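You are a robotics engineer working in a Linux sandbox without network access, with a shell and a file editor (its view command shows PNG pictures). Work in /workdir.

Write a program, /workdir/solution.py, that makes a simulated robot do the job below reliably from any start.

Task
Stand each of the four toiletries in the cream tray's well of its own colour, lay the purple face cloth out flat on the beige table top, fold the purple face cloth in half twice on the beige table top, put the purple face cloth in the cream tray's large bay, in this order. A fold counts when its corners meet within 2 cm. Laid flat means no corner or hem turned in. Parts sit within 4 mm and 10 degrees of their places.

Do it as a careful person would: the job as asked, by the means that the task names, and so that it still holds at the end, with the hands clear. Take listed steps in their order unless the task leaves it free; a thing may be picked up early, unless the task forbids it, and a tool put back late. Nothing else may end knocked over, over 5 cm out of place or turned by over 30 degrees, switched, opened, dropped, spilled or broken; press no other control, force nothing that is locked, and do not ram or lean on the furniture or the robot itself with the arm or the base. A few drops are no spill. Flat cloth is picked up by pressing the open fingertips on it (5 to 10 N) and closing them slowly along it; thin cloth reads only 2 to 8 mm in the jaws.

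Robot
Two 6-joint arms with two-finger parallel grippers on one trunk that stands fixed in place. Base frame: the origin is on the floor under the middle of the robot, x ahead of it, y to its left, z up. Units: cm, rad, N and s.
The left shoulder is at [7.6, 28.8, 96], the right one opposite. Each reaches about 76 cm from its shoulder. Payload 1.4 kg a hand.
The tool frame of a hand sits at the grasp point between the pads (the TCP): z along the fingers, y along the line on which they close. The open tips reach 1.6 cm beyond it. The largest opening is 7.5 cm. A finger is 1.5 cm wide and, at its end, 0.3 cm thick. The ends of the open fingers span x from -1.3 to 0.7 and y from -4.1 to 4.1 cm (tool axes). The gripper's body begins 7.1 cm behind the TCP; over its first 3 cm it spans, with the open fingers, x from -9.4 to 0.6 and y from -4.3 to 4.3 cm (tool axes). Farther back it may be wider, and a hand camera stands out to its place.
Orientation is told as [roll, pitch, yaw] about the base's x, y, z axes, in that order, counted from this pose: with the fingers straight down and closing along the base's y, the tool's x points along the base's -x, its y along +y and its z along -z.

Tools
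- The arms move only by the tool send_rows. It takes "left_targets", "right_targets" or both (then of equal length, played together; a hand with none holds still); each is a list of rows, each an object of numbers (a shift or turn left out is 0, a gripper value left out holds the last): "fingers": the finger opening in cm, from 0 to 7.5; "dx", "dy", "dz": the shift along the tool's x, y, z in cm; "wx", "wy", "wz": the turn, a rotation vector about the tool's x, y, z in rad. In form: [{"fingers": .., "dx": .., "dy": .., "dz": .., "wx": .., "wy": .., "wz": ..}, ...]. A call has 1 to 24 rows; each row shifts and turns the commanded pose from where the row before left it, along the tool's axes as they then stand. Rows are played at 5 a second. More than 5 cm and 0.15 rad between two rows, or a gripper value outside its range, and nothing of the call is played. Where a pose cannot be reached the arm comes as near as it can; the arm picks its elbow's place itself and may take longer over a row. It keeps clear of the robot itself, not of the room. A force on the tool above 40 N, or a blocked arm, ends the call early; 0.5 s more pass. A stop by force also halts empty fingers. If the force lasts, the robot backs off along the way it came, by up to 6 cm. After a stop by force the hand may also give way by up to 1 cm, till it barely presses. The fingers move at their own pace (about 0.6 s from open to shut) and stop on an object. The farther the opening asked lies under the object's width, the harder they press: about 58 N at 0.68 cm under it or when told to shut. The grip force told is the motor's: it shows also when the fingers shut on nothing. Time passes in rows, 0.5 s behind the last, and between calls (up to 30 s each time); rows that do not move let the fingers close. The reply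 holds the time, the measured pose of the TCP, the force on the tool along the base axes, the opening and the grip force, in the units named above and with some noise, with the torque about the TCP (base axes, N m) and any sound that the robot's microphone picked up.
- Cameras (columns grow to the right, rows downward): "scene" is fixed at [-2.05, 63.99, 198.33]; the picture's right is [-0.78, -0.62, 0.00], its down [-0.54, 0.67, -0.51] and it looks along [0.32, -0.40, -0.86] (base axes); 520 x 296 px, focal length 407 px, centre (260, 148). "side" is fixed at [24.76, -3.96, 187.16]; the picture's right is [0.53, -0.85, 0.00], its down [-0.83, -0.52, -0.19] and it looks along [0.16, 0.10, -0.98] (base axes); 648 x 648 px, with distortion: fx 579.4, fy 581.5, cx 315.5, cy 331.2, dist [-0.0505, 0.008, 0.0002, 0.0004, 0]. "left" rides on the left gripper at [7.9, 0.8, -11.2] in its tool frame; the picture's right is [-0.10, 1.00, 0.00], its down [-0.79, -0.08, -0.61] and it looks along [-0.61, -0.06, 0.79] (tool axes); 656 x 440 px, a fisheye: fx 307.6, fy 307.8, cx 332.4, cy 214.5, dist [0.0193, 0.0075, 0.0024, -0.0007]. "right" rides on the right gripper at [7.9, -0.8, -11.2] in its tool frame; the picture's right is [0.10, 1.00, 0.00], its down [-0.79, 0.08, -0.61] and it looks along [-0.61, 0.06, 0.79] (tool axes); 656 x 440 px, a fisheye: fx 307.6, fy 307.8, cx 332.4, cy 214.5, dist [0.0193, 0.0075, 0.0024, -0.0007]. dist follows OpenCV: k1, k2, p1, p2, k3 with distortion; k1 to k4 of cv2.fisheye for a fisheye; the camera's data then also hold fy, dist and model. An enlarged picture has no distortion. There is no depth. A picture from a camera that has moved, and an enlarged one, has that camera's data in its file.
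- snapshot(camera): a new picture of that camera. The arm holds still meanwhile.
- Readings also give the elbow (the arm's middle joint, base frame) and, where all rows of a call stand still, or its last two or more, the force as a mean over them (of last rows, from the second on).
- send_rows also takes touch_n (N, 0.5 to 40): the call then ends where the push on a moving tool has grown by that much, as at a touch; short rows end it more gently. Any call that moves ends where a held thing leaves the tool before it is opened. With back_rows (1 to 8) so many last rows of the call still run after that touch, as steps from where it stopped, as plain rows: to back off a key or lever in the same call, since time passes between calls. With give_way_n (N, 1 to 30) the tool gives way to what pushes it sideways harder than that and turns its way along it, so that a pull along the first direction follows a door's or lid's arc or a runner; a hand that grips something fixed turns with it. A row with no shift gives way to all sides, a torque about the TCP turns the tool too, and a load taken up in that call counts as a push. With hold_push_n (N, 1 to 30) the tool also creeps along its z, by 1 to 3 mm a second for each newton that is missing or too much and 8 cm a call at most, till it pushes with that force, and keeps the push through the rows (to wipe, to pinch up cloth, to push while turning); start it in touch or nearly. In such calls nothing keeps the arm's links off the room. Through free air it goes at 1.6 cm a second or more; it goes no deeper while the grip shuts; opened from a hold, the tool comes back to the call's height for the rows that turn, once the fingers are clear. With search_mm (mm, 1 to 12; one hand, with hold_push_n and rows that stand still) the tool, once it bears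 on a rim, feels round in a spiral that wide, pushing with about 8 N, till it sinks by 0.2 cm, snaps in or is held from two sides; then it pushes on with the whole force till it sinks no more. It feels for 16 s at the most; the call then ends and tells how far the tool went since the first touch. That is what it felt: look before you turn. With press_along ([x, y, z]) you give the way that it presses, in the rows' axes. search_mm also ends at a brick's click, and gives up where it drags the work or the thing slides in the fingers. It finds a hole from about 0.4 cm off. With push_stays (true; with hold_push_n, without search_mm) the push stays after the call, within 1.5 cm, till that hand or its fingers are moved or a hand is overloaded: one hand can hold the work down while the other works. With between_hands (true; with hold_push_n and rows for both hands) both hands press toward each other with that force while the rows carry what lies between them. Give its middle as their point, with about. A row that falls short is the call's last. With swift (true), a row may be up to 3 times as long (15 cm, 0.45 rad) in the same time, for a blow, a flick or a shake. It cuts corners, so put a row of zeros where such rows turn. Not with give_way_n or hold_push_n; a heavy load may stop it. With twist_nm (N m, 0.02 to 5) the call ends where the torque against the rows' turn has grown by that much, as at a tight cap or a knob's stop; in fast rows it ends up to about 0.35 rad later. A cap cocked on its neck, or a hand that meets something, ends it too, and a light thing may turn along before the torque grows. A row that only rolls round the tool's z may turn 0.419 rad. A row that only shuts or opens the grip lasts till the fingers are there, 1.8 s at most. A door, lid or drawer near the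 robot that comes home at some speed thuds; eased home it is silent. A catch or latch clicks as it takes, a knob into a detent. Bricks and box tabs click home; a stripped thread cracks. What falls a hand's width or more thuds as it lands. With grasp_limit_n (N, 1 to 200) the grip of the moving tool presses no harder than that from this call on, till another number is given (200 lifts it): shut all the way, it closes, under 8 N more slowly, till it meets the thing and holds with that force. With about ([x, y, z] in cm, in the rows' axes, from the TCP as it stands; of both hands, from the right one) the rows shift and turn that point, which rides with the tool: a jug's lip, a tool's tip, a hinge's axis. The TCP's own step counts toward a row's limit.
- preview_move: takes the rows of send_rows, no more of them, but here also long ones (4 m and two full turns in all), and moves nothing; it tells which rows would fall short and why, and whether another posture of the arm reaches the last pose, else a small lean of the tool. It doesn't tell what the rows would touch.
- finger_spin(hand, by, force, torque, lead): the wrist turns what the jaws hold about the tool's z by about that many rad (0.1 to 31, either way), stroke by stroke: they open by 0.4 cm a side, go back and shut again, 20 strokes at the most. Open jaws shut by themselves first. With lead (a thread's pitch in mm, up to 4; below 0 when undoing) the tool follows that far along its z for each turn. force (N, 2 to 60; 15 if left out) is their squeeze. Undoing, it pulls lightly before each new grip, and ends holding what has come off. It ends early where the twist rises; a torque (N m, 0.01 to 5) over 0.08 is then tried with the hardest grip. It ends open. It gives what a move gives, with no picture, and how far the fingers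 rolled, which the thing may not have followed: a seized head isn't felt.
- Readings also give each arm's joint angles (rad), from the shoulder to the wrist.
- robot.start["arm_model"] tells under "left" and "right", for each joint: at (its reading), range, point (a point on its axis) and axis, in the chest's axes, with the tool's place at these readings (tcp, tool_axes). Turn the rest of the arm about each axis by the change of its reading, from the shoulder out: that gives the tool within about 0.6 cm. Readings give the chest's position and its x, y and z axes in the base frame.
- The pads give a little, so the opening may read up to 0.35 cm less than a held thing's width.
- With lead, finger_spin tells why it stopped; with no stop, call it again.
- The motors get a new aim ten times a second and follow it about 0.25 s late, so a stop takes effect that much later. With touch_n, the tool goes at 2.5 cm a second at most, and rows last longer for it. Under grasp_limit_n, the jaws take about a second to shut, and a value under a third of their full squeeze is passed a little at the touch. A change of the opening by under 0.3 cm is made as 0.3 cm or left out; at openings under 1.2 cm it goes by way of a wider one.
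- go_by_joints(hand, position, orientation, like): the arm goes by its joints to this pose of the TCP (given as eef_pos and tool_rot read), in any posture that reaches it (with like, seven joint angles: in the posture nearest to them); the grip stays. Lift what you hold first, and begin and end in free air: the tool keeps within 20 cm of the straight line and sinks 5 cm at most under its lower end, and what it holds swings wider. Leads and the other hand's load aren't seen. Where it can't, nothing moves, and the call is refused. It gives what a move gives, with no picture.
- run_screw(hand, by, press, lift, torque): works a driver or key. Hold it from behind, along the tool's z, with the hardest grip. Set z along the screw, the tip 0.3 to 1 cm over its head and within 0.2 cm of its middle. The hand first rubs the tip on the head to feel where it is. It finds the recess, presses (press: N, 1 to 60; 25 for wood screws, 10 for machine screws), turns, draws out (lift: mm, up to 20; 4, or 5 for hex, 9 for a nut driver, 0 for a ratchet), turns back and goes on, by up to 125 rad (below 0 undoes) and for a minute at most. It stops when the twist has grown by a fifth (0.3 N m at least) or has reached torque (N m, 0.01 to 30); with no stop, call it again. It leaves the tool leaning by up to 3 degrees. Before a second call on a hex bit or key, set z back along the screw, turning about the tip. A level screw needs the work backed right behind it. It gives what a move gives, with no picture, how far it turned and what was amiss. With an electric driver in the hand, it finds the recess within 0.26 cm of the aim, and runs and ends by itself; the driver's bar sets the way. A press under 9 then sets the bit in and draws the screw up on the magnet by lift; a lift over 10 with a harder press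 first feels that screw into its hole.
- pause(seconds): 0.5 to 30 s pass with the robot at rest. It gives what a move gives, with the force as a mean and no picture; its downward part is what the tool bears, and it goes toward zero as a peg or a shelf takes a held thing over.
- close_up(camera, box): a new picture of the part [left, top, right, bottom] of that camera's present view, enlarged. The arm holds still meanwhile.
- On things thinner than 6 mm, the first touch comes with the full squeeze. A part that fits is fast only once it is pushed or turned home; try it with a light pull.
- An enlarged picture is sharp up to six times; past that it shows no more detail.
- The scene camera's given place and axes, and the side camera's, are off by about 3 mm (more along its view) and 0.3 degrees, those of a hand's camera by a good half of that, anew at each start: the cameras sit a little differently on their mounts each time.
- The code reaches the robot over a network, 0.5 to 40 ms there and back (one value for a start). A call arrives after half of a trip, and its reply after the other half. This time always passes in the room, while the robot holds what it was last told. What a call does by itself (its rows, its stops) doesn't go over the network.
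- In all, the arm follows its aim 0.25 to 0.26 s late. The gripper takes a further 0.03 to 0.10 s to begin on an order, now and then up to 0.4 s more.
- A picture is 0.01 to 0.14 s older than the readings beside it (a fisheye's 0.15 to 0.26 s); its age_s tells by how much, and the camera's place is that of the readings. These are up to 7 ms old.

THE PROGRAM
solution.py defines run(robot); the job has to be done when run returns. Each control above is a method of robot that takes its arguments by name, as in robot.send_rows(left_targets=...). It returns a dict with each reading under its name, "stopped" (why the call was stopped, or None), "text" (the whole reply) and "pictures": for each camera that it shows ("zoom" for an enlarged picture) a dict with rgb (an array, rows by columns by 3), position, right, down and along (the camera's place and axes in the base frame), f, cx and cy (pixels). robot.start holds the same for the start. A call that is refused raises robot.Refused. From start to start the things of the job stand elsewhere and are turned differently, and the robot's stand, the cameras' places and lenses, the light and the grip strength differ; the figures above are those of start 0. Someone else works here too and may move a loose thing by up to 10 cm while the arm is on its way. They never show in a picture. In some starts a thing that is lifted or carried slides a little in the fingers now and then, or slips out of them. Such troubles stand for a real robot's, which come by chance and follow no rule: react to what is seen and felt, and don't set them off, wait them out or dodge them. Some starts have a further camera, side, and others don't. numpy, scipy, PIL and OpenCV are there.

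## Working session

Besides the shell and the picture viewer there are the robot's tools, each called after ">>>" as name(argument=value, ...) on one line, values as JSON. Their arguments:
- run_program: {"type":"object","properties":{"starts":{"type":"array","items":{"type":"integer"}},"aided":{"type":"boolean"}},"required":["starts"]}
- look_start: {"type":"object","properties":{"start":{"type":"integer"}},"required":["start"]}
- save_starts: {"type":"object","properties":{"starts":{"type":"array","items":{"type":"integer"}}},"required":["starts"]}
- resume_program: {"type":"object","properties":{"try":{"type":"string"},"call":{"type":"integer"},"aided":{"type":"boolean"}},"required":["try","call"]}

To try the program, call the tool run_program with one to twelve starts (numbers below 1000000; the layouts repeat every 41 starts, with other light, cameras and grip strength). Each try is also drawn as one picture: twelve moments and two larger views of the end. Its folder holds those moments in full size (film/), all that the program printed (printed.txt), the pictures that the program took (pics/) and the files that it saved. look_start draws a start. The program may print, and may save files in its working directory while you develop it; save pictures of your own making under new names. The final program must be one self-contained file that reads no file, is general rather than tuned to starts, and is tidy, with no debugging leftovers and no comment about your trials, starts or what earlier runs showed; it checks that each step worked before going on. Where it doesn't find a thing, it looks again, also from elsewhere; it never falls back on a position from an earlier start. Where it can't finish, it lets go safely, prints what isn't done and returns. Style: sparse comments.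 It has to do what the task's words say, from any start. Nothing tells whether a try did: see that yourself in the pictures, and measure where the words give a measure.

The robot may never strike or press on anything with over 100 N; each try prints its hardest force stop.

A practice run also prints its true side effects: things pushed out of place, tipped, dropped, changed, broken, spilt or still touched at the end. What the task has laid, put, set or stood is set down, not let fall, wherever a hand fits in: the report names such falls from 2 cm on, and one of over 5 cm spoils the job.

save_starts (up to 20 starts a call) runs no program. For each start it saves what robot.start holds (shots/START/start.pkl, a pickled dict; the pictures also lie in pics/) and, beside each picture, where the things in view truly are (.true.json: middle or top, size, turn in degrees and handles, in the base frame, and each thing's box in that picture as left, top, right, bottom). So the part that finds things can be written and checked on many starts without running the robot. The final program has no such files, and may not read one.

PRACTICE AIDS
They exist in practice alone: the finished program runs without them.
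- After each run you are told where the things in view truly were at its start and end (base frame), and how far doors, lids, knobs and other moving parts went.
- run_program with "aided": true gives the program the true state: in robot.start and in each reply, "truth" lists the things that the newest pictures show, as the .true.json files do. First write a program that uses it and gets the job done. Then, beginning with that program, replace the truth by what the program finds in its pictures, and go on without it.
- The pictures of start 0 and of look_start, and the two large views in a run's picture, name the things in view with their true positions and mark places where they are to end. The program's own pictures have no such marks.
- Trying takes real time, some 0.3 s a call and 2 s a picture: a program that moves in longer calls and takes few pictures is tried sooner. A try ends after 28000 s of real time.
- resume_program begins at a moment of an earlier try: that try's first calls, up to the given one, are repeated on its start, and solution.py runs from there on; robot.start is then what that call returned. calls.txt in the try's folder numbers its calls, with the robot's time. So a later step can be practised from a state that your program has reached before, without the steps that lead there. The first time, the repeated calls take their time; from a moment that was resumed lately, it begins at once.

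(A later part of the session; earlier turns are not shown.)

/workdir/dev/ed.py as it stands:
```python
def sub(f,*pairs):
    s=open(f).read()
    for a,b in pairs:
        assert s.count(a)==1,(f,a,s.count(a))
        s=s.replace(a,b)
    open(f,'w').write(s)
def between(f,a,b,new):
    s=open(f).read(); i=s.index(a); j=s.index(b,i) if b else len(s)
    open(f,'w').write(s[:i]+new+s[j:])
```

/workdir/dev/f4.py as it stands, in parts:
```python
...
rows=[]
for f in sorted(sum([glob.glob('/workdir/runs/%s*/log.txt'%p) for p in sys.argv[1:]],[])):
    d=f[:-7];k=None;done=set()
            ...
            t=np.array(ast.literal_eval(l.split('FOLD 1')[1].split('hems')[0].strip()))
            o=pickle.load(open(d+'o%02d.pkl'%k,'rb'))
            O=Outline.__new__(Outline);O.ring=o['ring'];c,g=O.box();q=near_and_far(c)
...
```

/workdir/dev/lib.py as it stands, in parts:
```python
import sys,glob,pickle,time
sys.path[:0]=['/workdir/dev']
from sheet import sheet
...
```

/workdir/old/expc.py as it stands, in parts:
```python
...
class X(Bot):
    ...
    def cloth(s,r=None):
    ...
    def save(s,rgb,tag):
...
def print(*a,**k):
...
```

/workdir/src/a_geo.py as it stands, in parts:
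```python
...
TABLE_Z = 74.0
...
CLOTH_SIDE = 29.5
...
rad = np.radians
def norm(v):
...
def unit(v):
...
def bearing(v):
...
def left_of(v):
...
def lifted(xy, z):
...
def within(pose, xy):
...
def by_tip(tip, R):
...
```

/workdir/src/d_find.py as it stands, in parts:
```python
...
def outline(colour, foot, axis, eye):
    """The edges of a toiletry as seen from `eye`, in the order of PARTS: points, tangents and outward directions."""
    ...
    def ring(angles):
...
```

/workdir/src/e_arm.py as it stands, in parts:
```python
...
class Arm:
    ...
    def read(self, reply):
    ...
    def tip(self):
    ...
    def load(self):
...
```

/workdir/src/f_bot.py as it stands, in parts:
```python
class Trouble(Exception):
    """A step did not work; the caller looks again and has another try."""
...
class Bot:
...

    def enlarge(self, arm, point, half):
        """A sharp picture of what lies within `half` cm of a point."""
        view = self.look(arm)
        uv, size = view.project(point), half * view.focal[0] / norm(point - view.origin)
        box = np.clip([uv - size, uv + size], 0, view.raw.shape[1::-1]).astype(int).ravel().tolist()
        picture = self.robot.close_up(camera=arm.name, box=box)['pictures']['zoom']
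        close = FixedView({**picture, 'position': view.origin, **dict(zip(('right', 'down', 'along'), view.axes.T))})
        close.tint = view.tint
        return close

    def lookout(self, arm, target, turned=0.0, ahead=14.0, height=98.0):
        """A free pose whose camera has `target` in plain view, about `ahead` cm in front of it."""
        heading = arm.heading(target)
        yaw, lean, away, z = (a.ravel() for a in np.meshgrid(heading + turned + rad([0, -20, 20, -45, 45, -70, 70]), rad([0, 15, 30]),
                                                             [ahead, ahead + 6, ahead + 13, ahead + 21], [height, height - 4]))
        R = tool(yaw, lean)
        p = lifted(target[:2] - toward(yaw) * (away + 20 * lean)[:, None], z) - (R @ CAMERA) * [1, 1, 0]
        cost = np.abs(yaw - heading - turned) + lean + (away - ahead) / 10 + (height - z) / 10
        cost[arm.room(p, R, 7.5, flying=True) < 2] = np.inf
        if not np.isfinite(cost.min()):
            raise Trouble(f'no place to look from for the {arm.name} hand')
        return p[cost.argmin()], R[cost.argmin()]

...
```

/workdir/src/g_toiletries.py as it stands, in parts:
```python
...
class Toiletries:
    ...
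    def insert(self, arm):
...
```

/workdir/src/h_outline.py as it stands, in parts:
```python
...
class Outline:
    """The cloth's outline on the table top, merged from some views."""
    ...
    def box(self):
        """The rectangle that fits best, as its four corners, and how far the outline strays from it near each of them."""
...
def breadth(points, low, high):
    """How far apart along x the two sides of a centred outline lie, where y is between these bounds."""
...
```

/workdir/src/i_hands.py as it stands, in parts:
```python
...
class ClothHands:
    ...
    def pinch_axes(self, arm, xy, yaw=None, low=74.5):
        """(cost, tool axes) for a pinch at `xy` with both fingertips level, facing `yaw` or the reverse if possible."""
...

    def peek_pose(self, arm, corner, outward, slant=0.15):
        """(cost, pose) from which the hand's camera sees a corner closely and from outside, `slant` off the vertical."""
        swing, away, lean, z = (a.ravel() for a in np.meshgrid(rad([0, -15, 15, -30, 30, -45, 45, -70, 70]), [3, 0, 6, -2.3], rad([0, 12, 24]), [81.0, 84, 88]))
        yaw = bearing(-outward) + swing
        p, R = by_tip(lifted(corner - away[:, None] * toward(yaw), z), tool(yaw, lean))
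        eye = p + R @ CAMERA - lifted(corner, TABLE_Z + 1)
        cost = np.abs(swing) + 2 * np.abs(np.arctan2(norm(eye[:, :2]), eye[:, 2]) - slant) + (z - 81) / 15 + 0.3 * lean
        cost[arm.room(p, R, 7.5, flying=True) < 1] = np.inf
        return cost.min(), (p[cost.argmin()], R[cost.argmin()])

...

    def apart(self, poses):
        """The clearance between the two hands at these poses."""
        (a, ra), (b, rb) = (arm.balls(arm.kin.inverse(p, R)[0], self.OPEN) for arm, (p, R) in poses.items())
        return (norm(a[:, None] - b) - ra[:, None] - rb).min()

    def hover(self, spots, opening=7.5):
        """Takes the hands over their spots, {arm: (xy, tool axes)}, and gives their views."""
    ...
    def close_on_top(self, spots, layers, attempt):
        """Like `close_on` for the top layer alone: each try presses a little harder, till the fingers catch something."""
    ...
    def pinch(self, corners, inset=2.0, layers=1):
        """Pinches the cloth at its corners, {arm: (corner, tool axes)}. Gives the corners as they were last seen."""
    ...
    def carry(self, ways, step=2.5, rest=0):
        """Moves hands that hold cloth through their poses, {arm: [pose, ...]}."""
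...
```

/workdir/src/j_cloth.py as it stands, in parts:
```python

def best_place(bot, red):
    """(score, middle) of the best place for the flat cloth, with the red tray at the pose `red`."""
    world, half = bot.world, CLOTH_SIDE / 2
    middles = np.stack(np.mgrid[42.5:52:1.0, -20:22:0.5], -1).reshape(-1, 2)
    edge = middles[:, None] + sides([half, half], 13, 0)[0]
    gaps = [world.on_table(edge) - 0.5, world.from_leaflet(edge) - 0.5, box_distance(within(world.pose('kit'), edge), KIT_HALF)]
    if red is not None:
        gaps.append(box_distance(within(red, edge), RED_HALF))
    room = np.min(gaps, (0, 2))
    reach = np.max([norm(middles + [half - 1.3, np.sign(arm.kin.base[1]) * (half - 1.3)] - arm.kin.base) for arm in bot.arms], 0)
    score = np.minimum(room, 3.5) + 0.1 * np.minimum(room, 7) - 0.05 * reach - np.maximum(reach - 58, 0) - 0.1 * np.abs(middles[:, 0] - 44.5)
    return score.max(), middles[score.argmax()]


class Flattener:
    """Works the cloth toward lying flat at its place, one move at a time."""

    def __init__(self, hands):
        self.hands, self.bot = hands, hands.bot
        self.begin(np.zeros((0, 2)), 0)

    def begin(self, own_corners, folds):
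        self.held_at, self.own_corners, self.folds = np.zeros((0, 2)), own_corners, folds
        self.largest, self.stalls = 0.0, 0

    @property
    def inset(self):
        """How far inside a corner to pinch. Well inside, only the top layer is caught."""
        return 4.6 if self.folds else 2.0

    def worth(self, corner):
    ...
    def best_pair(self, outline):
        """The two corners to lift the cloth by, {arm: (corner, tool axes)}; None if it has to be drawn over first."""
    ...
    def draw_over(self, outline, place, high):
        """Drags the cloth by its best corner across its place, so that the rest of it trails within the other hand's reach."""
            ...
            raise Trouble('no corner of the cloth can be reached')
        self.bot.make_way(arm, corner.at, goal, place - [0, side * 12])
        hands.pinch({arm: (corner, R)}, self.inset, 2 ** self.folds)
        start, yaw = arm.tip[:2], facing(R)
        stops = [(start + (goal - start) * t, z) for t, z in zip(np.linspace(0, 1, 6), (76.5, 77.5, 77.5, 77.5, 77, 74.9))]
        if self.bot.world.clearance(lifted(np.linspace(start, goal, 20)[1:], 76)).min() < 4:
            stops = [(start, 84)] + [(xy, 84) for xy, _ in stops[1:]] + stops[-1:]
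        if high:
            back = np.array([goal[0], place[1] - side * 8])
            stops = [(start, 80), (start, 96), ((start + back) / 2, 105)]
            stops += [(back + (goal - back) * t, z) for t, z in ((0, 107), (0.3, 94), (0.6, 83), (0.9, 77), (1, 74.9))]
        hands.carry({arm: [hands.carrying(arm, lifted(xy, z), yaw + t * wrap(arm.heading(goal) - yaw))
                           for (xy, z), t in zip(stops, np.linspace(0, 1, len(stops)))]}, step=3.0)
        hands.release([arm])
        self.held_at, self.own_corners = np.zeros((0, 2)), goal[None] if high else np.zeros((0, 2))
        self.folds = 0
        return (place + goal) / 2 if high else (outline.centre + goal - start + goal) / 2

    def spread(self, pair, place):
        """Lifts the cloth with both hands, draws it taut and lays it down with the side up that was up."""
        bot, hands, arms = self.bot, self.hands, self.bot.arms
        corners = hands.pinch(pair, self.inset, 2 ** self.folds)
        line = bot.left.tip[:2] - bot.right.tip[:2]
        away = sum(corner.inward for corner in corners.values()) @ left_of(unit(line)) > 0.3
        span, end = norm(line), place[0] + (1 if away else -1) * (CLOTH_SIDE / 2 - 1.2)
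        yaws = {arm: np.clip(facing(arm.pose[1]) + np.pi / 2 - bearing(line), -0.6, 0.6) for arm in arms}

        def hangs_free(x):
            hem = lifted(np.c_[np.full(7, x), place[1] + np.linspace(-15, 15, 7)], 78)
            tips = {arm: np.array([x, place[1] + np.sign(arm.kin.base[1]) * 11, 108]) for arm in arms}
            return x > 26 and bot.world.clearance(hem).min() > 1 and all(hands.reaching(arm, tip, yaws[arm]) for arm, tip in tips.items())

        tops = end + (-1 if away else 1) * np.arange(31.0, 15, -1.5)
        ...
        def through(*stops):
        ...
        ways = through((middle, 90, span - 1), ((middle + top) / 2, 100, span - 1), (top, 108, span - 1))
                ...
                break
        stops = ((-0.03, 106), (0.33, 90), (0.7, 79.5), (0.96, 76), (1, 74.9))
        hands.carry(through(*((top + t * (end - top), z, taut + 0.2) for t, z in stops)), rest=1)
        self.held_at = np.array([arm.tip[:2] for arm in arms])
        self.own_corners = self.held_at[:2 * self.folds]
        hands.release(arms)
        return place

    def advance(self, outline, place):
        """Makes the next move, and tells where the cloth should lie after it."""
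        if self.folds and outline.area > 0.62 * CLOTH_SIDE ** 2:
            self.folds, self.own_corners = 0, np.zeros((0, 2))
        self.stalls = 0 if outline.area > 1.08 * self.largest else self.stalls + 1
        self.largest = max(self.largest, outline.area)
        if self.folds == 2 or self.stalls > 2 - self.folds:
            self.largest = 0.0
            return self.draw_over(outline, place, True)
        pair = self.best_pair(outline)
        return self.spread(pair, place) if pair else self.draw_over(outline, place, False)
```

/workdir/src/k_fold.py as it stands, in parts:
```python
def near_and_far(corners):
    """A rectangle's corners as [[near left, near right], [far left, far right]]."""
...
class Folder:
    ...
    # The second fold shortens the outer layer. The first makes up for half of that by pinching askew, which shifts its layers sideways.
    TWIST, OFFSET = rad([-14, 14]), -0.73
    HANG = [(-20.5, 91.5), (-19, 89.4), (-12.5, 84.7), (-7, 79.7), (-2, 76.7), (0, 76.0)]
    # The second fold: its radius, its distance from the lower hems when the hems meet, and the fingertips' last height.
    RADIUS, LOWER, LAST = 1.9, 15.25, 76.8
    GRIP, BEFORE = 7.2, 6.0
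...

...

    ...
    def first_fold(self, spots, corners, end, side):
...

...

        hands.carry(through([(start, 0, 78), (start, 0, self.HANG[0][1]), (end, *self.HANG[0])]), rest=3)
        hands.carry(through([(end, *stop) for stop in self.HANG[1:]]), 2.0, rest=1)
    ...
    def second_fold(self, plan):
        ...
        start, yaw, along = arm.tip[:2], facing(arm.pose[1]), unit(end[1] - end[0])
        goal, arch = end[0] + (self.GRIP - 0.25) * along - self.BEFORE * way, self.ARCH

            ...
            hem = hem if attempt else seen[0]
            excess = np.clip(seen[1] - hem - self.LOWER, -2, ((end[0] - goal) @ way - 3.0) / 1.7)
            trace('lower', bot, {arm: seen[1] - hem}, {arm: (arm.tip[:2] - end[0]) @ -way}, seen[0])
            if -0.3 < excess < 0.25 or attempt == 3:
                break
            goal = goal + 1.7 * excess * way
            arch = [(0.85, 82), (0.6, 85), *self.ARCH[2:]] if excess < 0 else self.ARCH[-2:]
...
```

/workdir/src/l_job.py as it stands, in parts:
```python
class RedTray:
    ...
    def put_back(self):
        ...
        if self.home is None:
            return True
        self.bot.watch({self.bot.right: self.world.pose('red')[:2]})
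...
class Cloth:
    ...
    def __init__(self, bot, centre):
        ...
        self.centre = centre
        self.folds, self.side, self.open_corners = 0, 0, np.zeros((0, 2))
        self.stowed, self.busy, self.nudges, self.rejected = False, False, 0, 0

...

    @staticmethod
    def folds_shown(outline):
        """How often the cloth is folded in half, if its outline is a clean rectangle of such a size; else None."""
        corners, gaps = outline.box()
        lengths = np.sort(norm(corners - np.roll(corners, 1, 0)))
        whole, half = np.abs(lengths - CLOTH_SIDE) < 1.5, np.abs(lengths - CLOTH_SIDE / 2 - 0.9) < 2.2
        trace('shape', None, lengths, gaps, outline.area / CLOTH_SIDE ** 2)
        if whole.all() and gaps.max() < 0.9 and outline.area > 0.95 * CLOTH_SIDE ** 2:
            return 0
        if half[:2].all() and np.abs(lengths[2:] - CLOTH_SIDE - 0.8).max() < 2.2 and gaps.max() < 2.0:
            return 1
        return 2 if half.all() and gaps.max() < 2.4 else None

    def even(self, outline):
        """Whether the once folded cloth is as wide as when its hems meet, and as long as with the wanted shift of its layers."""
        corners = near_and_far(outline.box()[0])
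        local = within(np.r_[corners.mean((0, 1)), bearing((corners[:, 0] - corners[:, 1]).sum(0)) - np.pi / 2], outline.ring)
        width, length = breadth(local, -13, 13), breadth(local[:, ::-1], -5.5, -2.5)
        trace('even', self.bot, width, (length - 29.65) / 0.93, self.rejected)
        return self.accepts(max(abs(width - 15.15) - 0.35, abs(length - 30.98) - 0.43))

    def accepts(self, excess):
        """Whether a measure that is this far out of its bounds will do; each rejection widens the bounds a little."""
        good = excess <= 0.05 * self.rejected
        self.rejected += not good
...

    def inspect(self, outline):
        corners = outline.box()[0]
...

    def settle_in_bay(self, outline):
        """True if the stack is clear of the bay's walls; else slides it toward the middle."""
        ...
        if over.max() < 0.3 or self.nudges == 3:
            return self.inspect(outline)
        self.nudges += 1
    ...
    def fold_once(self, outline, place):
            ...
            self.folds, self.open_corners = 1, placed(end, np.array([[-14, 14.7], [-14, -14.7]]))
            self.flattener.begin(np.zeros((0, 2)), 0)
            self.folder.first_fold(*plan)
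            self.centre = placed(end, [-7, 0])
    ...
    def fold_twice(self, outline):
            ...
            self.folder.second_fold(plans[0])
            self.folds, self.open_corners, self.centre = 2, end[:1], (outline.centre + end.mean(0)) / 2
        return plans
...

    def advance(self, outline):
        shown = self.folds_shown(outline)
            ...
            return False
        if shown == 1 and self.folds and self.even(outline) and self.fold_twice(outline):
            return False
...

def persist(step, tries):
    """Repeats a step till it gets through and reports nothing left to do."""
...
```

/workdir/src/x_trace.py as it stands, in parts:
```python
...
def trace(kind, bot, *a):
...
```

View /workdir/view/m.png

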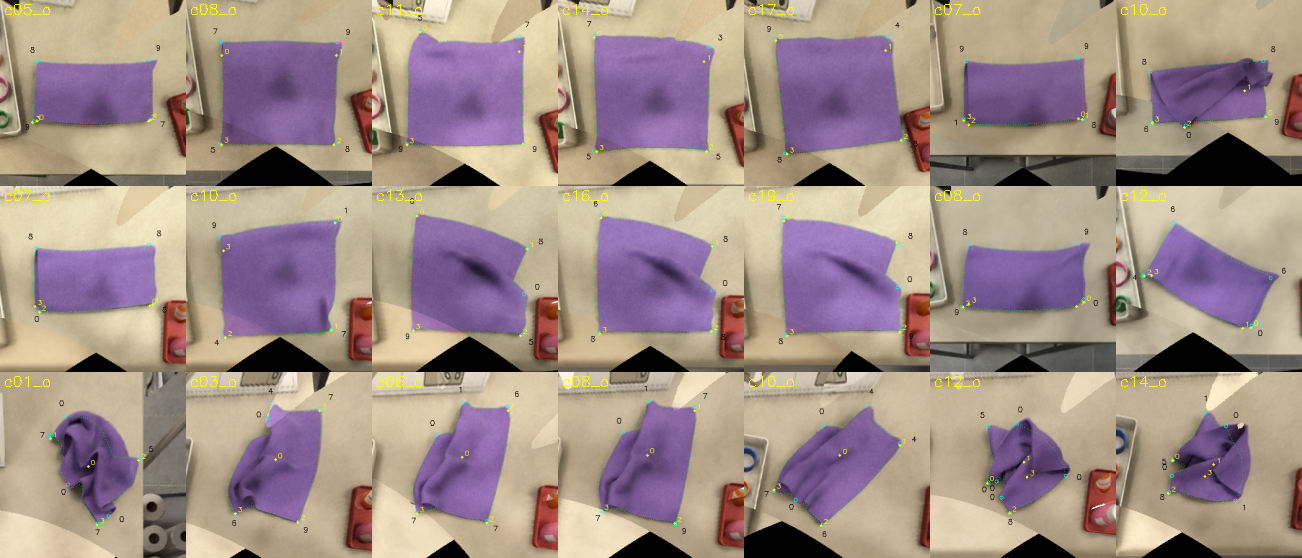

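```bash
cd /workdir && for s in 258 277 279 282; do echo $s; grep -E "FOLD 1|LOWER|SCOOP| STACK" runs/071_start$s/log.txt | awk '{print} /STACK/{exit}' | tail -6 | cut -c1-200; done; for s in 258 277 279 282; do grep -E "stopped|over 40" runs/071_start$s/log.txt | cut -c1-220 | head -4; done
```

```text
258
102.8 FOLD 1 [[-0.5, -1.7, 74.9, 74.4], [1.0, -1.7, 74.9, 74.5]] hems 29.6 29.6 idx [2 1 3 0]
123.4  SCOOP [('l', 0.68, 2.9, -2, 0, [0.0, 4.0, 11.0])] [[32.7, 0.1, 74.5], [33.5, -1.6, 74.9], [33.9, 27.5, 75.7], [35.5, 29.1, 74.3]]
127.5  LOWER 67 [('l', 15.69, 6.8, 0.68)] hem 0.82 view 23 [[32.7, 0.0, 74.4], [33.6, -1.7, 74.8], [32.5, 3.2, 79.9], [35.2, 7.9, 78.5]]
129.4  LOWER 69 [('l', 14.88, 5.8, 0.68)] hem 0.82 view 24 [[32.7, 0.0, 74.4], [33.6, -1.7, 74.8], [32.6, 2.2, 80.2], [35.3, 6.9, 78.6]]
133.6  LOWER 71 [('l', 15.4, 6.4, 0.68)] hem 0.82 view 25 [[32.7, 0.0, 74.4], [33.6, -1.7, 74.8], [32.5, 2.9, 80.2], [35.3, 7.5, 78.4]]
144.0 STACK H2 area 0.28 L1 [32.7, 0.0, 74.3] L2..4 [[0.9, 1.8, 74.9], [-0.1, 0.0, 75.7], [0.3, 0.5, 76.2]] spread 2.1
277
104.3 FOLD 1 [[-2.6, -0.5, 74.8, 74.3], [-3.4, -0.4, 74.5, 74.3]] hems 29.5 29.6 idx [3 2 0 1]
175.2 FOLD 1 [[-0.9, -1.8, 74.9, 74.3], [-0.1, -2.1, 74.5, 74.3]] hems 29.9 29.6 idx [3 2 0 1]
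192.7  SCOOP [('l', 0.63, 3.0, 1, 0, [-2.0, 3.0, 10.0])] [[36.5, 23.0, 75.3], [34.0, -5.3, 74.3], [33.9, -7.4, 74.5], [34.6, 21.6, 75.6]]
196.9  LOWER 98 [('l', 15.93, 6.5, 0.39)] hem 1.1 view 31 [[36.6, -1.6, 81.5], [34.0, -5.4, 74.3], [33.9, -7.4, 74.5], [36.8, -6.0, 76.2]]
198.7  LOWER 100 [('l', 15.15, 5.2, 0.39)] hem 0.87 view 32 [[35.9, -3.1, 80.8], [34.0, -5.4, 74.3], [33.9, -7.4, 74.5], [36.6, -7.3, 76.1]]
206.9 STACK H1 area 0.28 L1 [34.0, -5.8, 74.3] L2..4 [[-0.2, 2.0, 74.4], [1.6, 2.7, 74.9], [1.1, 2.4, 76.2]] spread 3.1
279
 85.6 FOLD 1 [[-0.5, -1.8, 75.3, 74.4], [0.4, -2.1, 75.5, 74.3]] hems 29.6 29.3 idx [3 2 0 1]
103.0  SCOOP [('l', 0.69, 2.8, 1, 0, [0.0, 2.0, 9.0])] [[35.6, 21.4, 74.3], [33.8, -7.4, 74.3], [34.1, -9.4, 75.5], [34.1, 19.7, 75.9]]
107.3  LOWER 57 [('l', 17.0, 7.0, 0.57)] hem 0.79 view 20 [[34.5, -4.2, 79.3], [33.8, -7.4, 74.3], [34.1, -9.4, 75.5], [34.9, -6.7, 76.0]]
109.4  LOWER 59 [('l', 15.31, 3.8, 0.57)] hem 0.5 view 21 [[34.4, -7.0, 79.8], [33.8, -7.5, 74.3], [34.1, -9.4, 75.5], [34.7, -9.7, 76.7]]
116.9 STACK P1 area 0.27 L1 [33.8, -7.5, 74.3] L2..4 [[0.2, 2.0, 74.8], [0.7, 2.3, 75.1], [0.1, 1.5, 76.1]] spread 2.4
282
105.2 FOLD 1 [[-5.7, 0.6, 74.3, 74.3], [-3.9, 0.8, 74.3, 74.3]] hems 28.9 29.1 idx [2 1 3 0]
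204.3 FOLD 1 [[-0.3, 0.2, 74.8, 74.3], [2.4, 0.3, 75.0, 74.4]] hems 29.6 29.5 idx [2 1 3 0]
217.1  SCOOP [('r', 0.46, 2.9, 0, 0, [-2.0, -3.0, 10.0])] [[34.7, -19.9, 77.3], [36.1, -19.7, 76.9], [33.6, 7.5, 74.8], [33.9, 7.3, 74.3]]
221.3  LOWER 114 [('r', 15.4, 6.4, 0.43)] hem 0.91 view 39 [[34.2, 3.3, 80.5], [36.2, 3.8, 80.9], [33.7, 7.5, 74.8], [34.0, 7.3, 74.3]]
228.7 STACK H3 area 0.29 L1 [33.9, 7.3, 74.3] L2..4 [[-0.3, 0.3, 74.8], [2.2, 0.2, 75.8], [-0.5, -1.7, 75.7]] spread 3.3
276.7   send 143 [('l', 11, [37.99, 1.67, 76.97], 4.88, [1.0, -2.0, -0.0])] stopped in row 3 (left hand): the force on the tool passed its limit at 40 N (the readings are from after the 
219.5   send 112 [('l', 10, [35.19, -1.54, 76.74], 2.4, [1.0, -1.0, 1.0])] stopped in row 6 (left hand): the force on the tool passed its limit at 40 N (the readings are from after the 
272.2   send 141 [('l', 5, [35.82, 0.42, 76.82], 6.6, [2.0, -1.0, -1.0])] stopped in row 5 (left hand): the force on the tool passed its limit at 40 N (the readings are from after the 
274.6   send 143 [('l', 11, [36.32, 0.09, 76.76], 2.97, [1.0, -2.0, 1.0])] stopped in row 5 (left hand): the force on the tool passed its limit at 40 N (the readings are from after the 
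180.7   send 99 [('l', 11, [36.5, -5.52, 76.78], 2.65, [1.0, -1.0, 1.0])] stopped in row 5 (left hand): the force on the tool passed its limit at 40 N (the readings are from after the 
206.8   send 115 [('l', 11, [37.85, -5.88, 77.08], 5.68, [1.0, -2.0, 1.0])] stopped in row 3 (left hand): the force on the tool passed its limit at 40 N (the readings are from after the 
209.1   send 117 [('l', 11, [38.52, -5.85, 76.92], 2.62, [-1.0, -0.0, 1.0])] stopped in row 5 (left hand): the force on the tool passed its limit at 40 N (the readings are from after the 
287.6   send 162 [('l', 11, [38.74, -10.88, 76.86], 4.21, [-1.0, 1.0, 2.0])] stopped in row 4 (left hand): the force on the tool passed its limit at 40 N (the readings are from after the 
240.7   send 126 [('l', 11, [33.99, 1.17, 77.04], 4.12, [0.0, 0.0, -0.0])] stopped in row 4 (left hand): the force on the tool passed its limit at 40 N (the readings are from after the 
242.8   send 128 [('l', 11, [34.52, 1.05, 76.84], 3.07, [-0.0, -0.0, 0.0])] stopped in row 3 (left hand): the force on the tool passed its limit at 40 N (the readings are from after the 
244.8   send 130 [('l', 11, [35.51, 0.75, 76.88], 2.21, [-1.0, 2.0, 0.0])] stopped in row 3 (left hand): the force on the tool passed its limit at 40 N (the readings are from after the 
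264.0   send 141 [('l', 11, [35.3, 1.13, 77.13], 4.16, [-1.0, -0.0, -0.0])] stopped in row 4 (left hand): the force on the tool passed its limit at 40 N (the readings are from after the 
```

```bash
cd /workdir && cat > dev/f5.py <<'E'
"""silhouette features of fresh stacks against the truth; regression of e"""
import sys,re,glob,ast,pickle
import numpy as np
sys.path.insert(0,'/workdir/dev')
from lib import *
rows=[]
for f in sorted(sum([glob.glob('/workdir/runs/%s*/log.txt'%p) for p in sys.argv[1:]],[])):
    d=f[:-7];k=None;lo=None
    for l in open(f):
        if 'OUTLINE' in l:k=int(l.split()[2])
        if ' LOWER' in l: t=ast.literal_eval(l[l.index('[('):l.index(')]')+2])[0];first=lo[-1] if lo else t[1];lo=(t[1],t[2],t[3],float(l.split('hem')[1].split()[0]),first)
        if (' FOLD 2' in l or ' STACK' in l) and lo:
            a=np.array(ast.literal_eval(l.split('L2..4')[1].split('spread')[0].strip()))[:,:2];sp=float(l.split('spread')[1])
            L1=np.array(ast.literal_eval(l.split('L1')[1].split('L2')[0].strip()))[:2]
            o=pickle.load(open(d+'o%02d.pkl'%k,'rb'))
            O=Outline.__new__(Outline);O.ring=o['ring'];c,g=O.box();q=near_and_far(c);mid=c.mean(0)
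            left=unit((q[:,0]-q[:,1]).sum(0)-left_of(q[0]-q[1]).sum(0));s=np.sign((L1-mid)@left)
            P=np.c_[(O.ring-mid)@-left_of(left),s*(O.ring-mid)@left]
            P=P-0
            ar=cv2.contourArea(O.ring.astype(np.float32))
            kk=norm(c-L1).argmin()
            rows.append([float(d.split('start')[1][:3].strip('/')),sp,*a.ravel(),breadth(P,2,6),breadth(P,-6,-2),breadth(P[:,::-1],-6,-2),breadth(P[:,::-1],2,6),ar**.5,g[kk],*lo]);lo=None
R=np.array(rows);np.save('/workdir/view/f5.npy',R)
R=R[np.argsort(R[:,1])]
print('start spread | L2 L3 L4 | Uopen Uloop Vnear Vspine root gap | lower tip opening hem first')
for r in R:print('%3d %4.1f | %4.1f %4.1f  %4.1f %4.1f  %4.1f %4.1f | %5.2f %5.2f %5.2f %5.2f %5.2f %3.1f | %5.2f %3.1f %4.2f %4.1f %5.2f'%tuple(r))
R=R[(R[:,1]<4.5)]
q=R[:,5];a=R[:,3]
for name,cols in (('L',[14]),('tip',[15]),('L,tip',[14,15]),('L,tip,a',[14,15,3]),('L,tip,a,open',[14,15,3,16]),('L,tip,a,hem',[14,15,3,17]),('tip,a,first',[15,3,18])):
    X=np.c_[np.ones(len(R)),R[:,cols]-R[:,cols].mean(0)];w=np.linalg.lstsq(X,q,rcond=None)[0]
    print(name,w.round(2),R[:,cols].mean(0).round(2),'sd',(np.sum((X@w-q)**2)/(len(R)-len(w)))**.5)
E
export OMP_NUM_THREADS=1; python3 dev/f5.py 068 069 070 071
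```

```text
start spread | L2 L3 L4 | Uopen Uloop Vnear Vspine root gap | lower tip opening hem first
238  1.3 |  0.1  1.1   0.2  1.3  -0.1  0.2 | 16.21 15.78 15.44 14.90 15.51 0.5 | 15.26 6.1 0.44  1.6 15.42
234  1.5 |  0.2  1.5   0.3  0.3   0.1  0.3 | 15.56 16.11 15.16 14.44 15.23 0.6 | 15.22 4.8 0.34  0.9 16.30
216  1.8 | -0.1  0.7   0.5  0.5  -0.1 -1.1 | 16.28 16.11 15.20 14.74 15.48 0.4 | 15.14 6.6 0.47  1.0 15.14
233  1.9 |  1.1  1.6   0.5  1.0   0.1  0.8 | 17.00 17.21 14.97 14.38 15.72 1.3 | 15.08 6.5 0.65  1.2 15.08
236  2.1 | -1.1  1.7  -0.4  0.7   0.5  0.4 | 16.68 16.36 15.14 14.67 15.57 0.3 | 15.28 6.5 0.41  0.9 15.28
258  2.1 |  0.9  1.8  -0.1  0.0   0.3  0.5 | 16.44 16.32 15.09 14.33 15.40 1.2 | 15.40 6.4 0.68  0.8 15.69
238  2.1 |  0.6  2.0   0.7  1.2   1.6  1.3 | 16.89 16.36 15.23 14.80 15.64 1.1 | 15.45 6.9 0.68  1.4 15.45
211  2.1 | -1.7  0.4  -1.3  1.0  -0.8 -1.0 | 16.62 17.03 15.36 14.82 15.81 0.5 | 15.27 5.7 0.43  1.0 15.76
197  2.2 | -0.3  1.8   0.4  2.2  -0.7  1.7 | 16.18 16.15 15.20 14.78 15.50 0.6 | 14.94 4.2 0.42  0.5 16.32
236  2.4 |  0.9  2.0   0.8  1.1  -1.0  0.6 | 16.45 16.71 15.24 14.40 15.56 1.5 | 15.18 4.5 0.51  0.8 16.58
171  2.4 | -0.4  1.8   0.5  2.3  -0.3  1.5 | 16.34 16.02 15.12 14.62 15.44 0.4 | 14.92 3.8 0.38  0.3 16.55
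279  2.4 |  0.2  2.0   0.7  2.3   0.1  1.5 | 15.11 15.96 15.15 14.30 15.05 0.5 | 15.31 3.8 0.57  0.5 17.00
193  2.5 |  0.1  1.8   0.9  2.3   1.1  1.9 | 16.50 16.39 15.15 14.38 15.52 0.6 | 15.05 4.3 0.27 -0.3 16.68
177  2.8 |  1.2  1.2   1.6  1.6  -0.4 -0.3 | 16.94 17.14 15.43 14.69 15.86 1.4 | 15.05 5.4 0.60  1.7 15.55
277  3.1 | -0.2  2.0   1.6  2.7   1.1  2.4 | 16.04 16.06 15.17 14.60 15.38 0.5 | 15.15 5.2 0.39  0.9 15.93
234  3.1 | -1.0  0.4   0.4  1.4  -0.1 -1.7 | 16.99 16.93 15.47 14.95 15.85 0.4 | 15.04 5.3 0.59  0.9 15.69
215  3.2 | -1.8  0.3  -0.9  1.1  -1.5 -2.0 | 17.00 16.71 15.77 14.83 15.84 0.9 | 15.49 5.6 0.42  0.7 15.76
217  3.2 | -1.0  0.6   1.5  0.5  -1.3 -1.0 | 16.69 16.62 15.21 14.41 15.61 0.5 | 15.01 5.9 0.43  0.8 15.01
282  3.3 | -0.3  0.3   2.2  0.2  -0.5 -1.7 | 16.52 16.66 15.37 15.18 15.82 0.3 | 15.40 6.4 0.43  0.9 15.40
241  3.5 | -0.4  1.9   2.3  2.6   2.1  2.3 | 16.86 16.79 15.09 14.70 15.73 0.4 | 15.10 5.6 0.70  0.5 15.52
181  4.1 |  1.4  0.7   2.4  1.1  -0.8 -1.4 | 17.26 17.03 15.41 14.50 15.87 1.3 | 15.08 5.0 0.57  0.7 15.43
215  4.3 | -4.2  0.7  -3.3  2.0  -1.9 -0.9 | 16.57 16.15 15.48 14.79 15.55 1.3 | 15.17 4.2 0.42 -0.2 16.09
241  5.4 | -3.8  3.8  -3.6  2.6  -3.7  2.3 | 14.94 16.54 15.29 14.65 15.35 0.1 | 15.37 4.4 0.38  0.4 16.40
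240  7.0 | -2.8  1.5  -3.2  1.2   3.4 -1.2 | 15.14 16.04 14.72 13.96 14.87 0.4 | 15.28 4.6 0.60  0.8 16.44
240 14.4 | -0.9  1.9   0.4 -12.4  -2.9 -0.4 | 16.69 15.97 15.34 13.74 15.21 1.5 | 15.79 3.5 0.23  1.4 17.43
L [ 1.34 -2.22] [15.18] sd 0.7479905361657009
tip [ 1.34 -0.53] [5.4] sd 0.645672411473348
L,tip [ 1.34 -0.93 -0.46] [15.18  5.4 ] sd 0.6475605446278654
L,tip,a [ 1.34 -0.92 -0.4   0.36] [15.18  5.4   1.29] sd 0.6173519370373204
L,tip,a,open [ 1.34 -0.91 -0.44  0.33  0.71] [15.18  5.4   1.29  0.49] sd 0.6296055790998928
L,tip,a,hem [ 1.34 -0.95 -0.35  0.37 -0.14] [15.18  5.4   1.29  0.8 ] sd 0.6327716402633504
tip,a,first [ 1.34 -0.83  0.54 -0.77] [ 5.4   1.29 15.8 ] sd 0.6013205380573946
```

```bash
cd /workdir && cat > /tmp/e.py <<'E'
exec(open('dev/ed.py').read())
sub('src/k_fold.py',
 ("TWIST, OFFSET = rad([-14, 14]), -0.73","TWIST, OFFSET = rad([-12.5, 12.5]), -0.8"),
 ("HANG = [(-20.5, 91.5), (-19, 89.4),","HANG = [(-20.5, 92.3), (-18.5, 89.6),"),
 ("(end, *self.HANG[0])]), rest=3)","(end, *self.HANG[0])]), rest=8)"),
 ("1.9, 15.25, 76.8","1.9, 15.4, 76.8"),
 ("(self.GRIP - 0.25)","(self.GRIP - 0.35)"),
 ("- 3.0) / 1.7)","- 3.0) / 1.6)"),
 ("-0.3 < excess < 0.25","abs(excess) < 0.5"),
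 ("goal + 1.7 * excess","goal + 1.6 * excess"))
sub('src/j_cloth.py',
 ("""        self.begin(np.zeros((0, 2)), 0)

    def begin(self, own_corners, folds):
        self.held_at, self.own_corners, self.folds = np.zeros((0, 2)), own_corners, folds
        self.largest, self.stalls = 0.0, 0

    @property
    def inset(self):
        \"\"\"How far inside a corner to pinch. Well inside, only the top layer is caught.\"\"\"
        return 4.6 if self.folds else 2.0
""","""        self.begin()

    def begin(self, folds=0, own_corners=NOWHERE):
        self.folds, self.own_corners, self.held_at = folds, own_corners, NOWHERE
        self.inset = self.DEEP if folds else self.SHALLOW
        self.largest, self.stalls = 0.0, 0
"""),
 ('''    """Works the cloth toward lying flat at its place, one move at a time."""
''','''    """Works the cloth toward lying flat at its place, one move at a time."""
    # How far inside a corner to pinch. Deep inside, only the top layer is caught.
    SHALLOW, DEEP = 2.0, 4.6
'''),
 ("\n\ndef best_place","\n\nNOWHERE = np.zeros((0, 2))\n\n\ndef best_place"),
 ("""            back = np.array([goal[0], place[1] - side * 8])
""","""            back = np.array([goal[0] + 8, place[1] - side * 12])
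"""),
 ("((0, 107), (0.3, 94), (0.6, 83), (0.9, 77), (1, 74.9))","((0, 107), (0.35, 96), (0.65, 84), (0.9, 77), (1, 74.9))"),
 ("""        self.held_at, self.own_corners = np.zeros((0, 2)), goal[None] if high else np.zeros((0, 2))
        self.folds = 0
""","""        self.held_at, self.own_corners = NOWHERE, NOWHERE
        if high:
            self.begin(0, goal[None])
"""))
between('src/j_cloth.py',"    def spread(","        span, end = norm(line)",'''    def unfold(self, corners, shift, place):
        """Opens a single fold by the corners of its top layer, which lies this far to the left of the middle."""
        hands, (near, far) = self.hands, near_and_far(corners)
        left, inset, spots = unit(near[0] - near[1]), self.DEEP * math.sqrt(0.5), {}
        for arm, outward in zip(self.bot.arms, (1, -1)):
            xy = near.mean(0) + (shift + outward * (CLOTH_SIDE / 2 - inset - 0.3)) * left - (inset + 0.3) * left_of(left)
            cost, R = hands.pinch_axes(arm, xy, bearing(-left_of(left)))
            if not np.isfinite(cost):
                raise Trouble('the top layer cannot be reached')
            spots[arm] = xy, R
        if hands.apart({arm: by_tip(lifted(xy, 75), R) for arm, (xy, R) in spots.items()}) < 2.5:
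            raise Trouble('the hands hinder each other')
        hands.hover(spots)
        todo = list(spots)
        for attempt in range(3):
            todo = hands.close_on_top({arm: spots[arm] for arm in todo}, 2, attempt)
            if not todo:
                self.begin()
                return self.spread(False, place, self.DEEP)
        raise Trouble('the fingers do not catch the top layer')

    def spread(self, away, place, inset):
        """Lifts the cloth with both hands, draws it taut and lays it down, toward the robot or `away` from it."""
        bot, hands, arms = self.bot, self.hands, self.bot.arms
        line, length = bot.left.tip[:2] - bot.right.tip[:2], CLOTH_SIDE - 0.65 * inset
''')
sub('src/j_cloth.py',
 ("(1 if away else -1) * (CLOTH_SIDE / 2 - 1.2)","(1 if away else -1) * (length - CLOTH_SIDE / 2)"),
 ("""        stops = ((-0.03, 106), (0.33, 90), (0.7, 79.5), (0.96, 76), (1, 74.9))
""","""        hands.carry(through((top, TABLE_Z + length + 3.3, taut + 0.2)), rest=4)
        stops = ((0.2, TABLE_Z + length - 2.5), (0.45, TABLE_Z + length - 11.5), (0.74, 79.5), (0.96, 76), (1, 74.9))
"""),
 ("""        self.held_at = np.array([arm.tip[:2] for arm in arms])
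        self.own_corners = self.held_at[:2 * self.folds]
""","""        self.held_at, self.own_corners = np.array([arm.tip[:2] for arm in arms]), NOWHERE
"""))
s=open('src/j_cloth.py').read();i=s.index("    def advance(")
open('src/j_cloth.py','w').write(s[:i]+'''    def advance(self, outline, place):
        """Makes the next move, and tells where the cloth should lie after it."""
        if outline.area > 1.08 * self.largest:
            self.largest, self.stalls = outline.area, 0
        if self.folds or self.stalls > 3:
            return self.draw_over(outline, place, True)
        pair = self.best_pair(outline)
        if pair:
            inward = sum(corner.inward for corner in self.hands.pinch(pair, self.inset).values())
            middle = self.spread(inward @ left_of(unit(self.bot.left.tip - self.bot.right.tip)[:2]) > 0.3, place, self.inset)
        else:
            middle = self.draw_over(outline, place, False)
        self.stalls += 1
        return middle
''')
between('src/l_job.py',"    def even(","    def accepts(",'''    @staticmethod
    def squared(outline):
        """The outline of the folded cloth about its middle, with x away from the robot."""
        corners = near_and_far(outline.box()[0])
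        return within(np.r_[corners.mean((0, 1)), bearing((corners[:, 0] - corners[:, 1]).sum(0)) - np.pi / 2], outline.ring)

    def even(self, outline):
        """Whether the corners of the first fold meet. A hem that overhangs widens the outline, a sideways shift lengthens it,
        and a hem that is turned in narrows it."""
        local = self.squared(outline)
        width, shift = breadth(local, -13, 13), (breadth(local[:, ::-1], -5.5, -2.5) - 29.65) / 0.93
        trace('even', self.bot, width, shift, self.rejected)
        return self.accepts(max(math.hypot(2 * max(width - 15.0, 0), shift) - 1.85, 0.55 - shift, 3 * (14.75 - width)))

    def neat(self, outline):
        """Whether the corners of the second fold meet: layers that lie askew cover more of the table."""
        side, width = math.sqrt(outline.area), breadth(self.squared(outline)[:, ::-1], 2, 6)
        trace('neat', self.bot, side, width, self.rejected)
        return self.accepts(3 * max(side - 15.88, 15.15 - side, 14.1 - width))

''')
between('src/l_job.py',"    def inspect(","    def settle_in_bay(","")
sub('src/l_job.py',
 ("return self.inspect(outline)","return True"),
 ("excess <= 0.05 * self.rejected","excess <= 0.12 * self.rejected"),
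 ("self.stowed, self.busy, self.nudges, self.rejected = False, False, 0, 0","self.stowed, self.busy, self.approved = False, False, False\n        self.nudges, self.rejected, self.unfoldings = 0, 0, 0"),
 ("0, 0, np.zeros((0, 2))","0, 0, NOWHERE"),
 ("""            self.flattener.begin(np.zeros((0, 2)), 0)
""","""            self.approved, self.unfoldings = False, 0
            self.flattener.begin()
"""),
 ("""            self.folds, self.open_corners, self.centre = 2,""","""            self.approved = False
            self.folds, self.open_corners, self.centre = 2,"""))
between('src/l_job.py',"        if shown == 1 and self.folds and","def persist(",'''        if self.folds and shown == self.folds:
            self.approved = self.approved or (self.even if shown == 1 else self.neat)(outline)
            if self.approved and (self.fold_twice if shown == 1 else self.stow)(outline):
                return False
        self.undo(outline, place)
        return False

    def undo(self, outline, place):
        """Makes a move toward the flat cloth."""
        self.approved, self.stowed = False, False
        if self.folds == 1 and self.unfoldings < 2 and abs(outline.area / CLOTH_SIDE ** 2 - 0.52) < 0.06:
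            self.unfoldings += 1
            self.centre = self.flattener.unfold(outline.box()[0], (-0.6, 0.6)[self.side], place)
            return
        if self.folds and outline.area < 0.6 * CLOTH_SIDE ** 2:
            self.flattener.begin(1 + (outline.area < 0.36 * CLOTH_SIDE ** 2), self.open_corners)
        self.folds = 0
        self.centre = self.flattener.advance(outline, place)


''')
between('src/i_hands.py',"    def peek_pose(","    def apart(","")
between('src/f_bot.py',"    def enlarge(","    def lookout(","")
E
cp src/i_hands.py old/i_hands_peek.py; cp src/f_bot.py old/f_bot_enlarge.py; python3 /tmp/e.py; sed -n '/^class Cloth:/,/^def persist/p' src/l_job.py | sed -n '55,140p'; sed -n '/def spread/,/def advance/p' src/j_cloth.py
```

```text
        side, width = math.sqrt(outline.area), breadth(self.squared(outline)[:, ::-1], 2, 6)
        trace('neat', self.bot, side, width, self.rejected)
        return self.accepts(3 * max(side - 15.88, 15.15 - side, 14.1 - width))

    def accepts(self, excess):
        """Whether a measure that is this far out of its bounds will do; each rejection widens the bounds a little."""
        good = excess <= 0.12 * self.rejected
        self.rejected += not good
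        return good

    def in_bay(self, outline):
        local = within(self.world.pose('kit'), outline.centre) - [BAY_X, 0]
        return abs(local[0]) < 5 and abs(local[1]) < 10

    def settle_in_bay(self, outline):
        """True if the stack is clear of the bay's walls; else slides it toward the middle."""
        kit = self.world.pose('kit')
        local = within(kit, outline.ring) - [BAY_X, 0]
        low, high = np.percentile(local, [3, 97], axis=0)
        over = np.maximum(high, -low) - BAY_HALF
        trace('bay', None, low, high)
        if over.max() < 0.3 or self.nudges == 3:
            return True
        self.nudges += 1
        self.hands.slide(outline.centre, placed(kit, -np.clip((low + high) / 2, -3, 3) * (over > -1)) - kit[:2], FLOOR_Z + 2.4)
        return False

    def fold_once(self, outline, place):
        plan = self.folder.first_fold_plan(outline, place)
        if plan:
            end, self.side = plan[2:]
            self.folds, self.open_corners = 1, placed(end, np.array([[-14, 14.7], [-14, -14.7]]))
            self.approved, self.unfoldings = False, 0
            self.flattener.begin()
            self.folder.first_fold(*plan)
            self.centre = placed(end, [-7, 0])
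        return plan

    def fold_twice(self, outline):
        corners = outline.box()[0]
        plans = self.folder.second_fold_plans(corners, self.side) or self.folder.second_fold_plans(corners, 1 - self.side)
        if plans:
            end = plans[0][4]
            self.folder.second_fold(plans[0])
            self.approved = False
            self.folds, self.open_corners, self.centre = 2, end[:1], (outline.centre + end.mean(0)) / 2
        return plans

    def stow(self, outline):
        plans = self.folder.stow_plans(outline.box()[0], self.open_corners[0])
        if plans:
            self.folder.stow(plans[0])
            _, _, edge, inward, _, end, body, _ = plans[0]
            self.open_corners = placed(np.r_[end - 6.5 * body, bearing(body)], within(np.r_[edge, bearing(inward)], self.open_corners))
            self.stowed, self.centre = True, placed(self.world.pose('kit'), [BAY_X, 0])
        return plans

    def step(self):
        """Does the next thing; True once the cloth lies folded in the bay."""
        self.hands.setbacks += self.busy
        self.busy = True
        self.hands.let_go()
        if self.hands.setbacks % 3 == 2:
            self.bot.park(*self.bot.arms)
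        done = self.advance(self.look())
        self.busy, self.hands.setbacks = False, 0
        return done

    def advance(self, outline):
        shown = self.folds_shown(outline)
        self.folds *= outline.area < 0.75 * CLOTH_SIDE ** 2
        trace('stage', self.bot, self.folds, shown, self.side)
        self.stowed = self.in_bay(outline)
        if self.stowed and self.folds == 2:
            return self.settle_in_bay(outline)
        if not self.folds and self.tray.make_room(outline):
            return False
        place = best_place(self.bot, self.world.pose('red') if 'red' in self.world.known else None)[1]
        if shown == 0 and self.fold_once(outline, place):
            return False
        if self.folds and shown == self.folds:
            self.approved = self.approved or (self.even if shown == 1 else self.neat)(outline)
            if self.approved and (self.fold_twice if shown == 1 else self.stow)(outline):
                return False
        self.undo(outline, place)
        return False
    def spread(self, away, place, inset):
        """Lifts the cloth with both hands, draws it taut and lays it down, toward the robot or `away` from it."""
        bot, hands, arms = self.bot, self.hands, self.bot.arms
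        line, length = bot.left.tip[:2] - bot.right.tip[:2], CLOTH_SIDE - 0.65 * inset
        span, end = norm(line), place[0] + (1 if away else -1) * (length - CLOTH_SIDE / 2)
        yaws = {arm: np.clip(facing(arm.pose[1]) + np.pi / 2 - bearing(line), -0.6, 0.6) for arm in arms}

        def hangs_free(x):
            hem = lifted(np.c_[np.full(7, x), place[1] + np.linspace(-15, 15, 7)], 78)
            tips = {arm: np.array([x, place[1] + np.sign(arm.kin.base[1]) * 11, 108]) for arm in arms}
            return x > 26 and bot.world.clearance(hem).min() > 1 and all(hands.reaching(arm, tip, yaws[arm]) for arm, tip in tips.items())

        tops = end + (-1 if away else 1) * np.arange(31.0, 15, -1.5)
        top = next(filter(hangs_free, tops), tops[-1])

        def through(*stops):
            return {arm: [hands.carrying(arm, [x, place[1] + np.sign(arm.kin.base[1]) * apart / 2, z], yaws[arm]) for x, z, apart in stops]
                    for arm in arms}

        middle = np.clip((bot.left.tip[0] + bot.right.tip[0]) / 2, 36, 55)
        ways = through((middle, 90, span - 1), ((middle + top) / 2, 100, span - 1), (top, 108, span - 1))
        hands.carry({arm: [hands.carrying(arm, arm.tip + 4 * UP, facing(arm.pose[1]))] + way for arm, way in ways.items()}, 3.0, 1)
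        for span in np.arange(min(span + 1, 42), 43, 2.0):
            hands.carry(through((top, 108, span)), rest=1)
            taut = norm(bot.left.tip - bot.right.tip)
            trace('stretch', bot, span, taut, away)
            if span - taut > 1.3:
                break
        hands.carry(through((top, TABLE_Z + length + 3.3, taut + 0.2)), rest=4)
        stops = ((0.2, TABLE_Z + length - 2.5), (0.45, TABLE_Z + length - 11.5), (0.74, 79.5), (0.96, 76), (1, 74.9))
        hands.carry(through(*((top + t * (end - top), z, taut + 0.2) for t, z in stops)), rest=1)
        self.held_at, self.own_corners = np.array([arm.tip[:2] for arm in arms]), NOWHERE
        hands.release(arms)
        return place

    def advance(self, outline, place):
```

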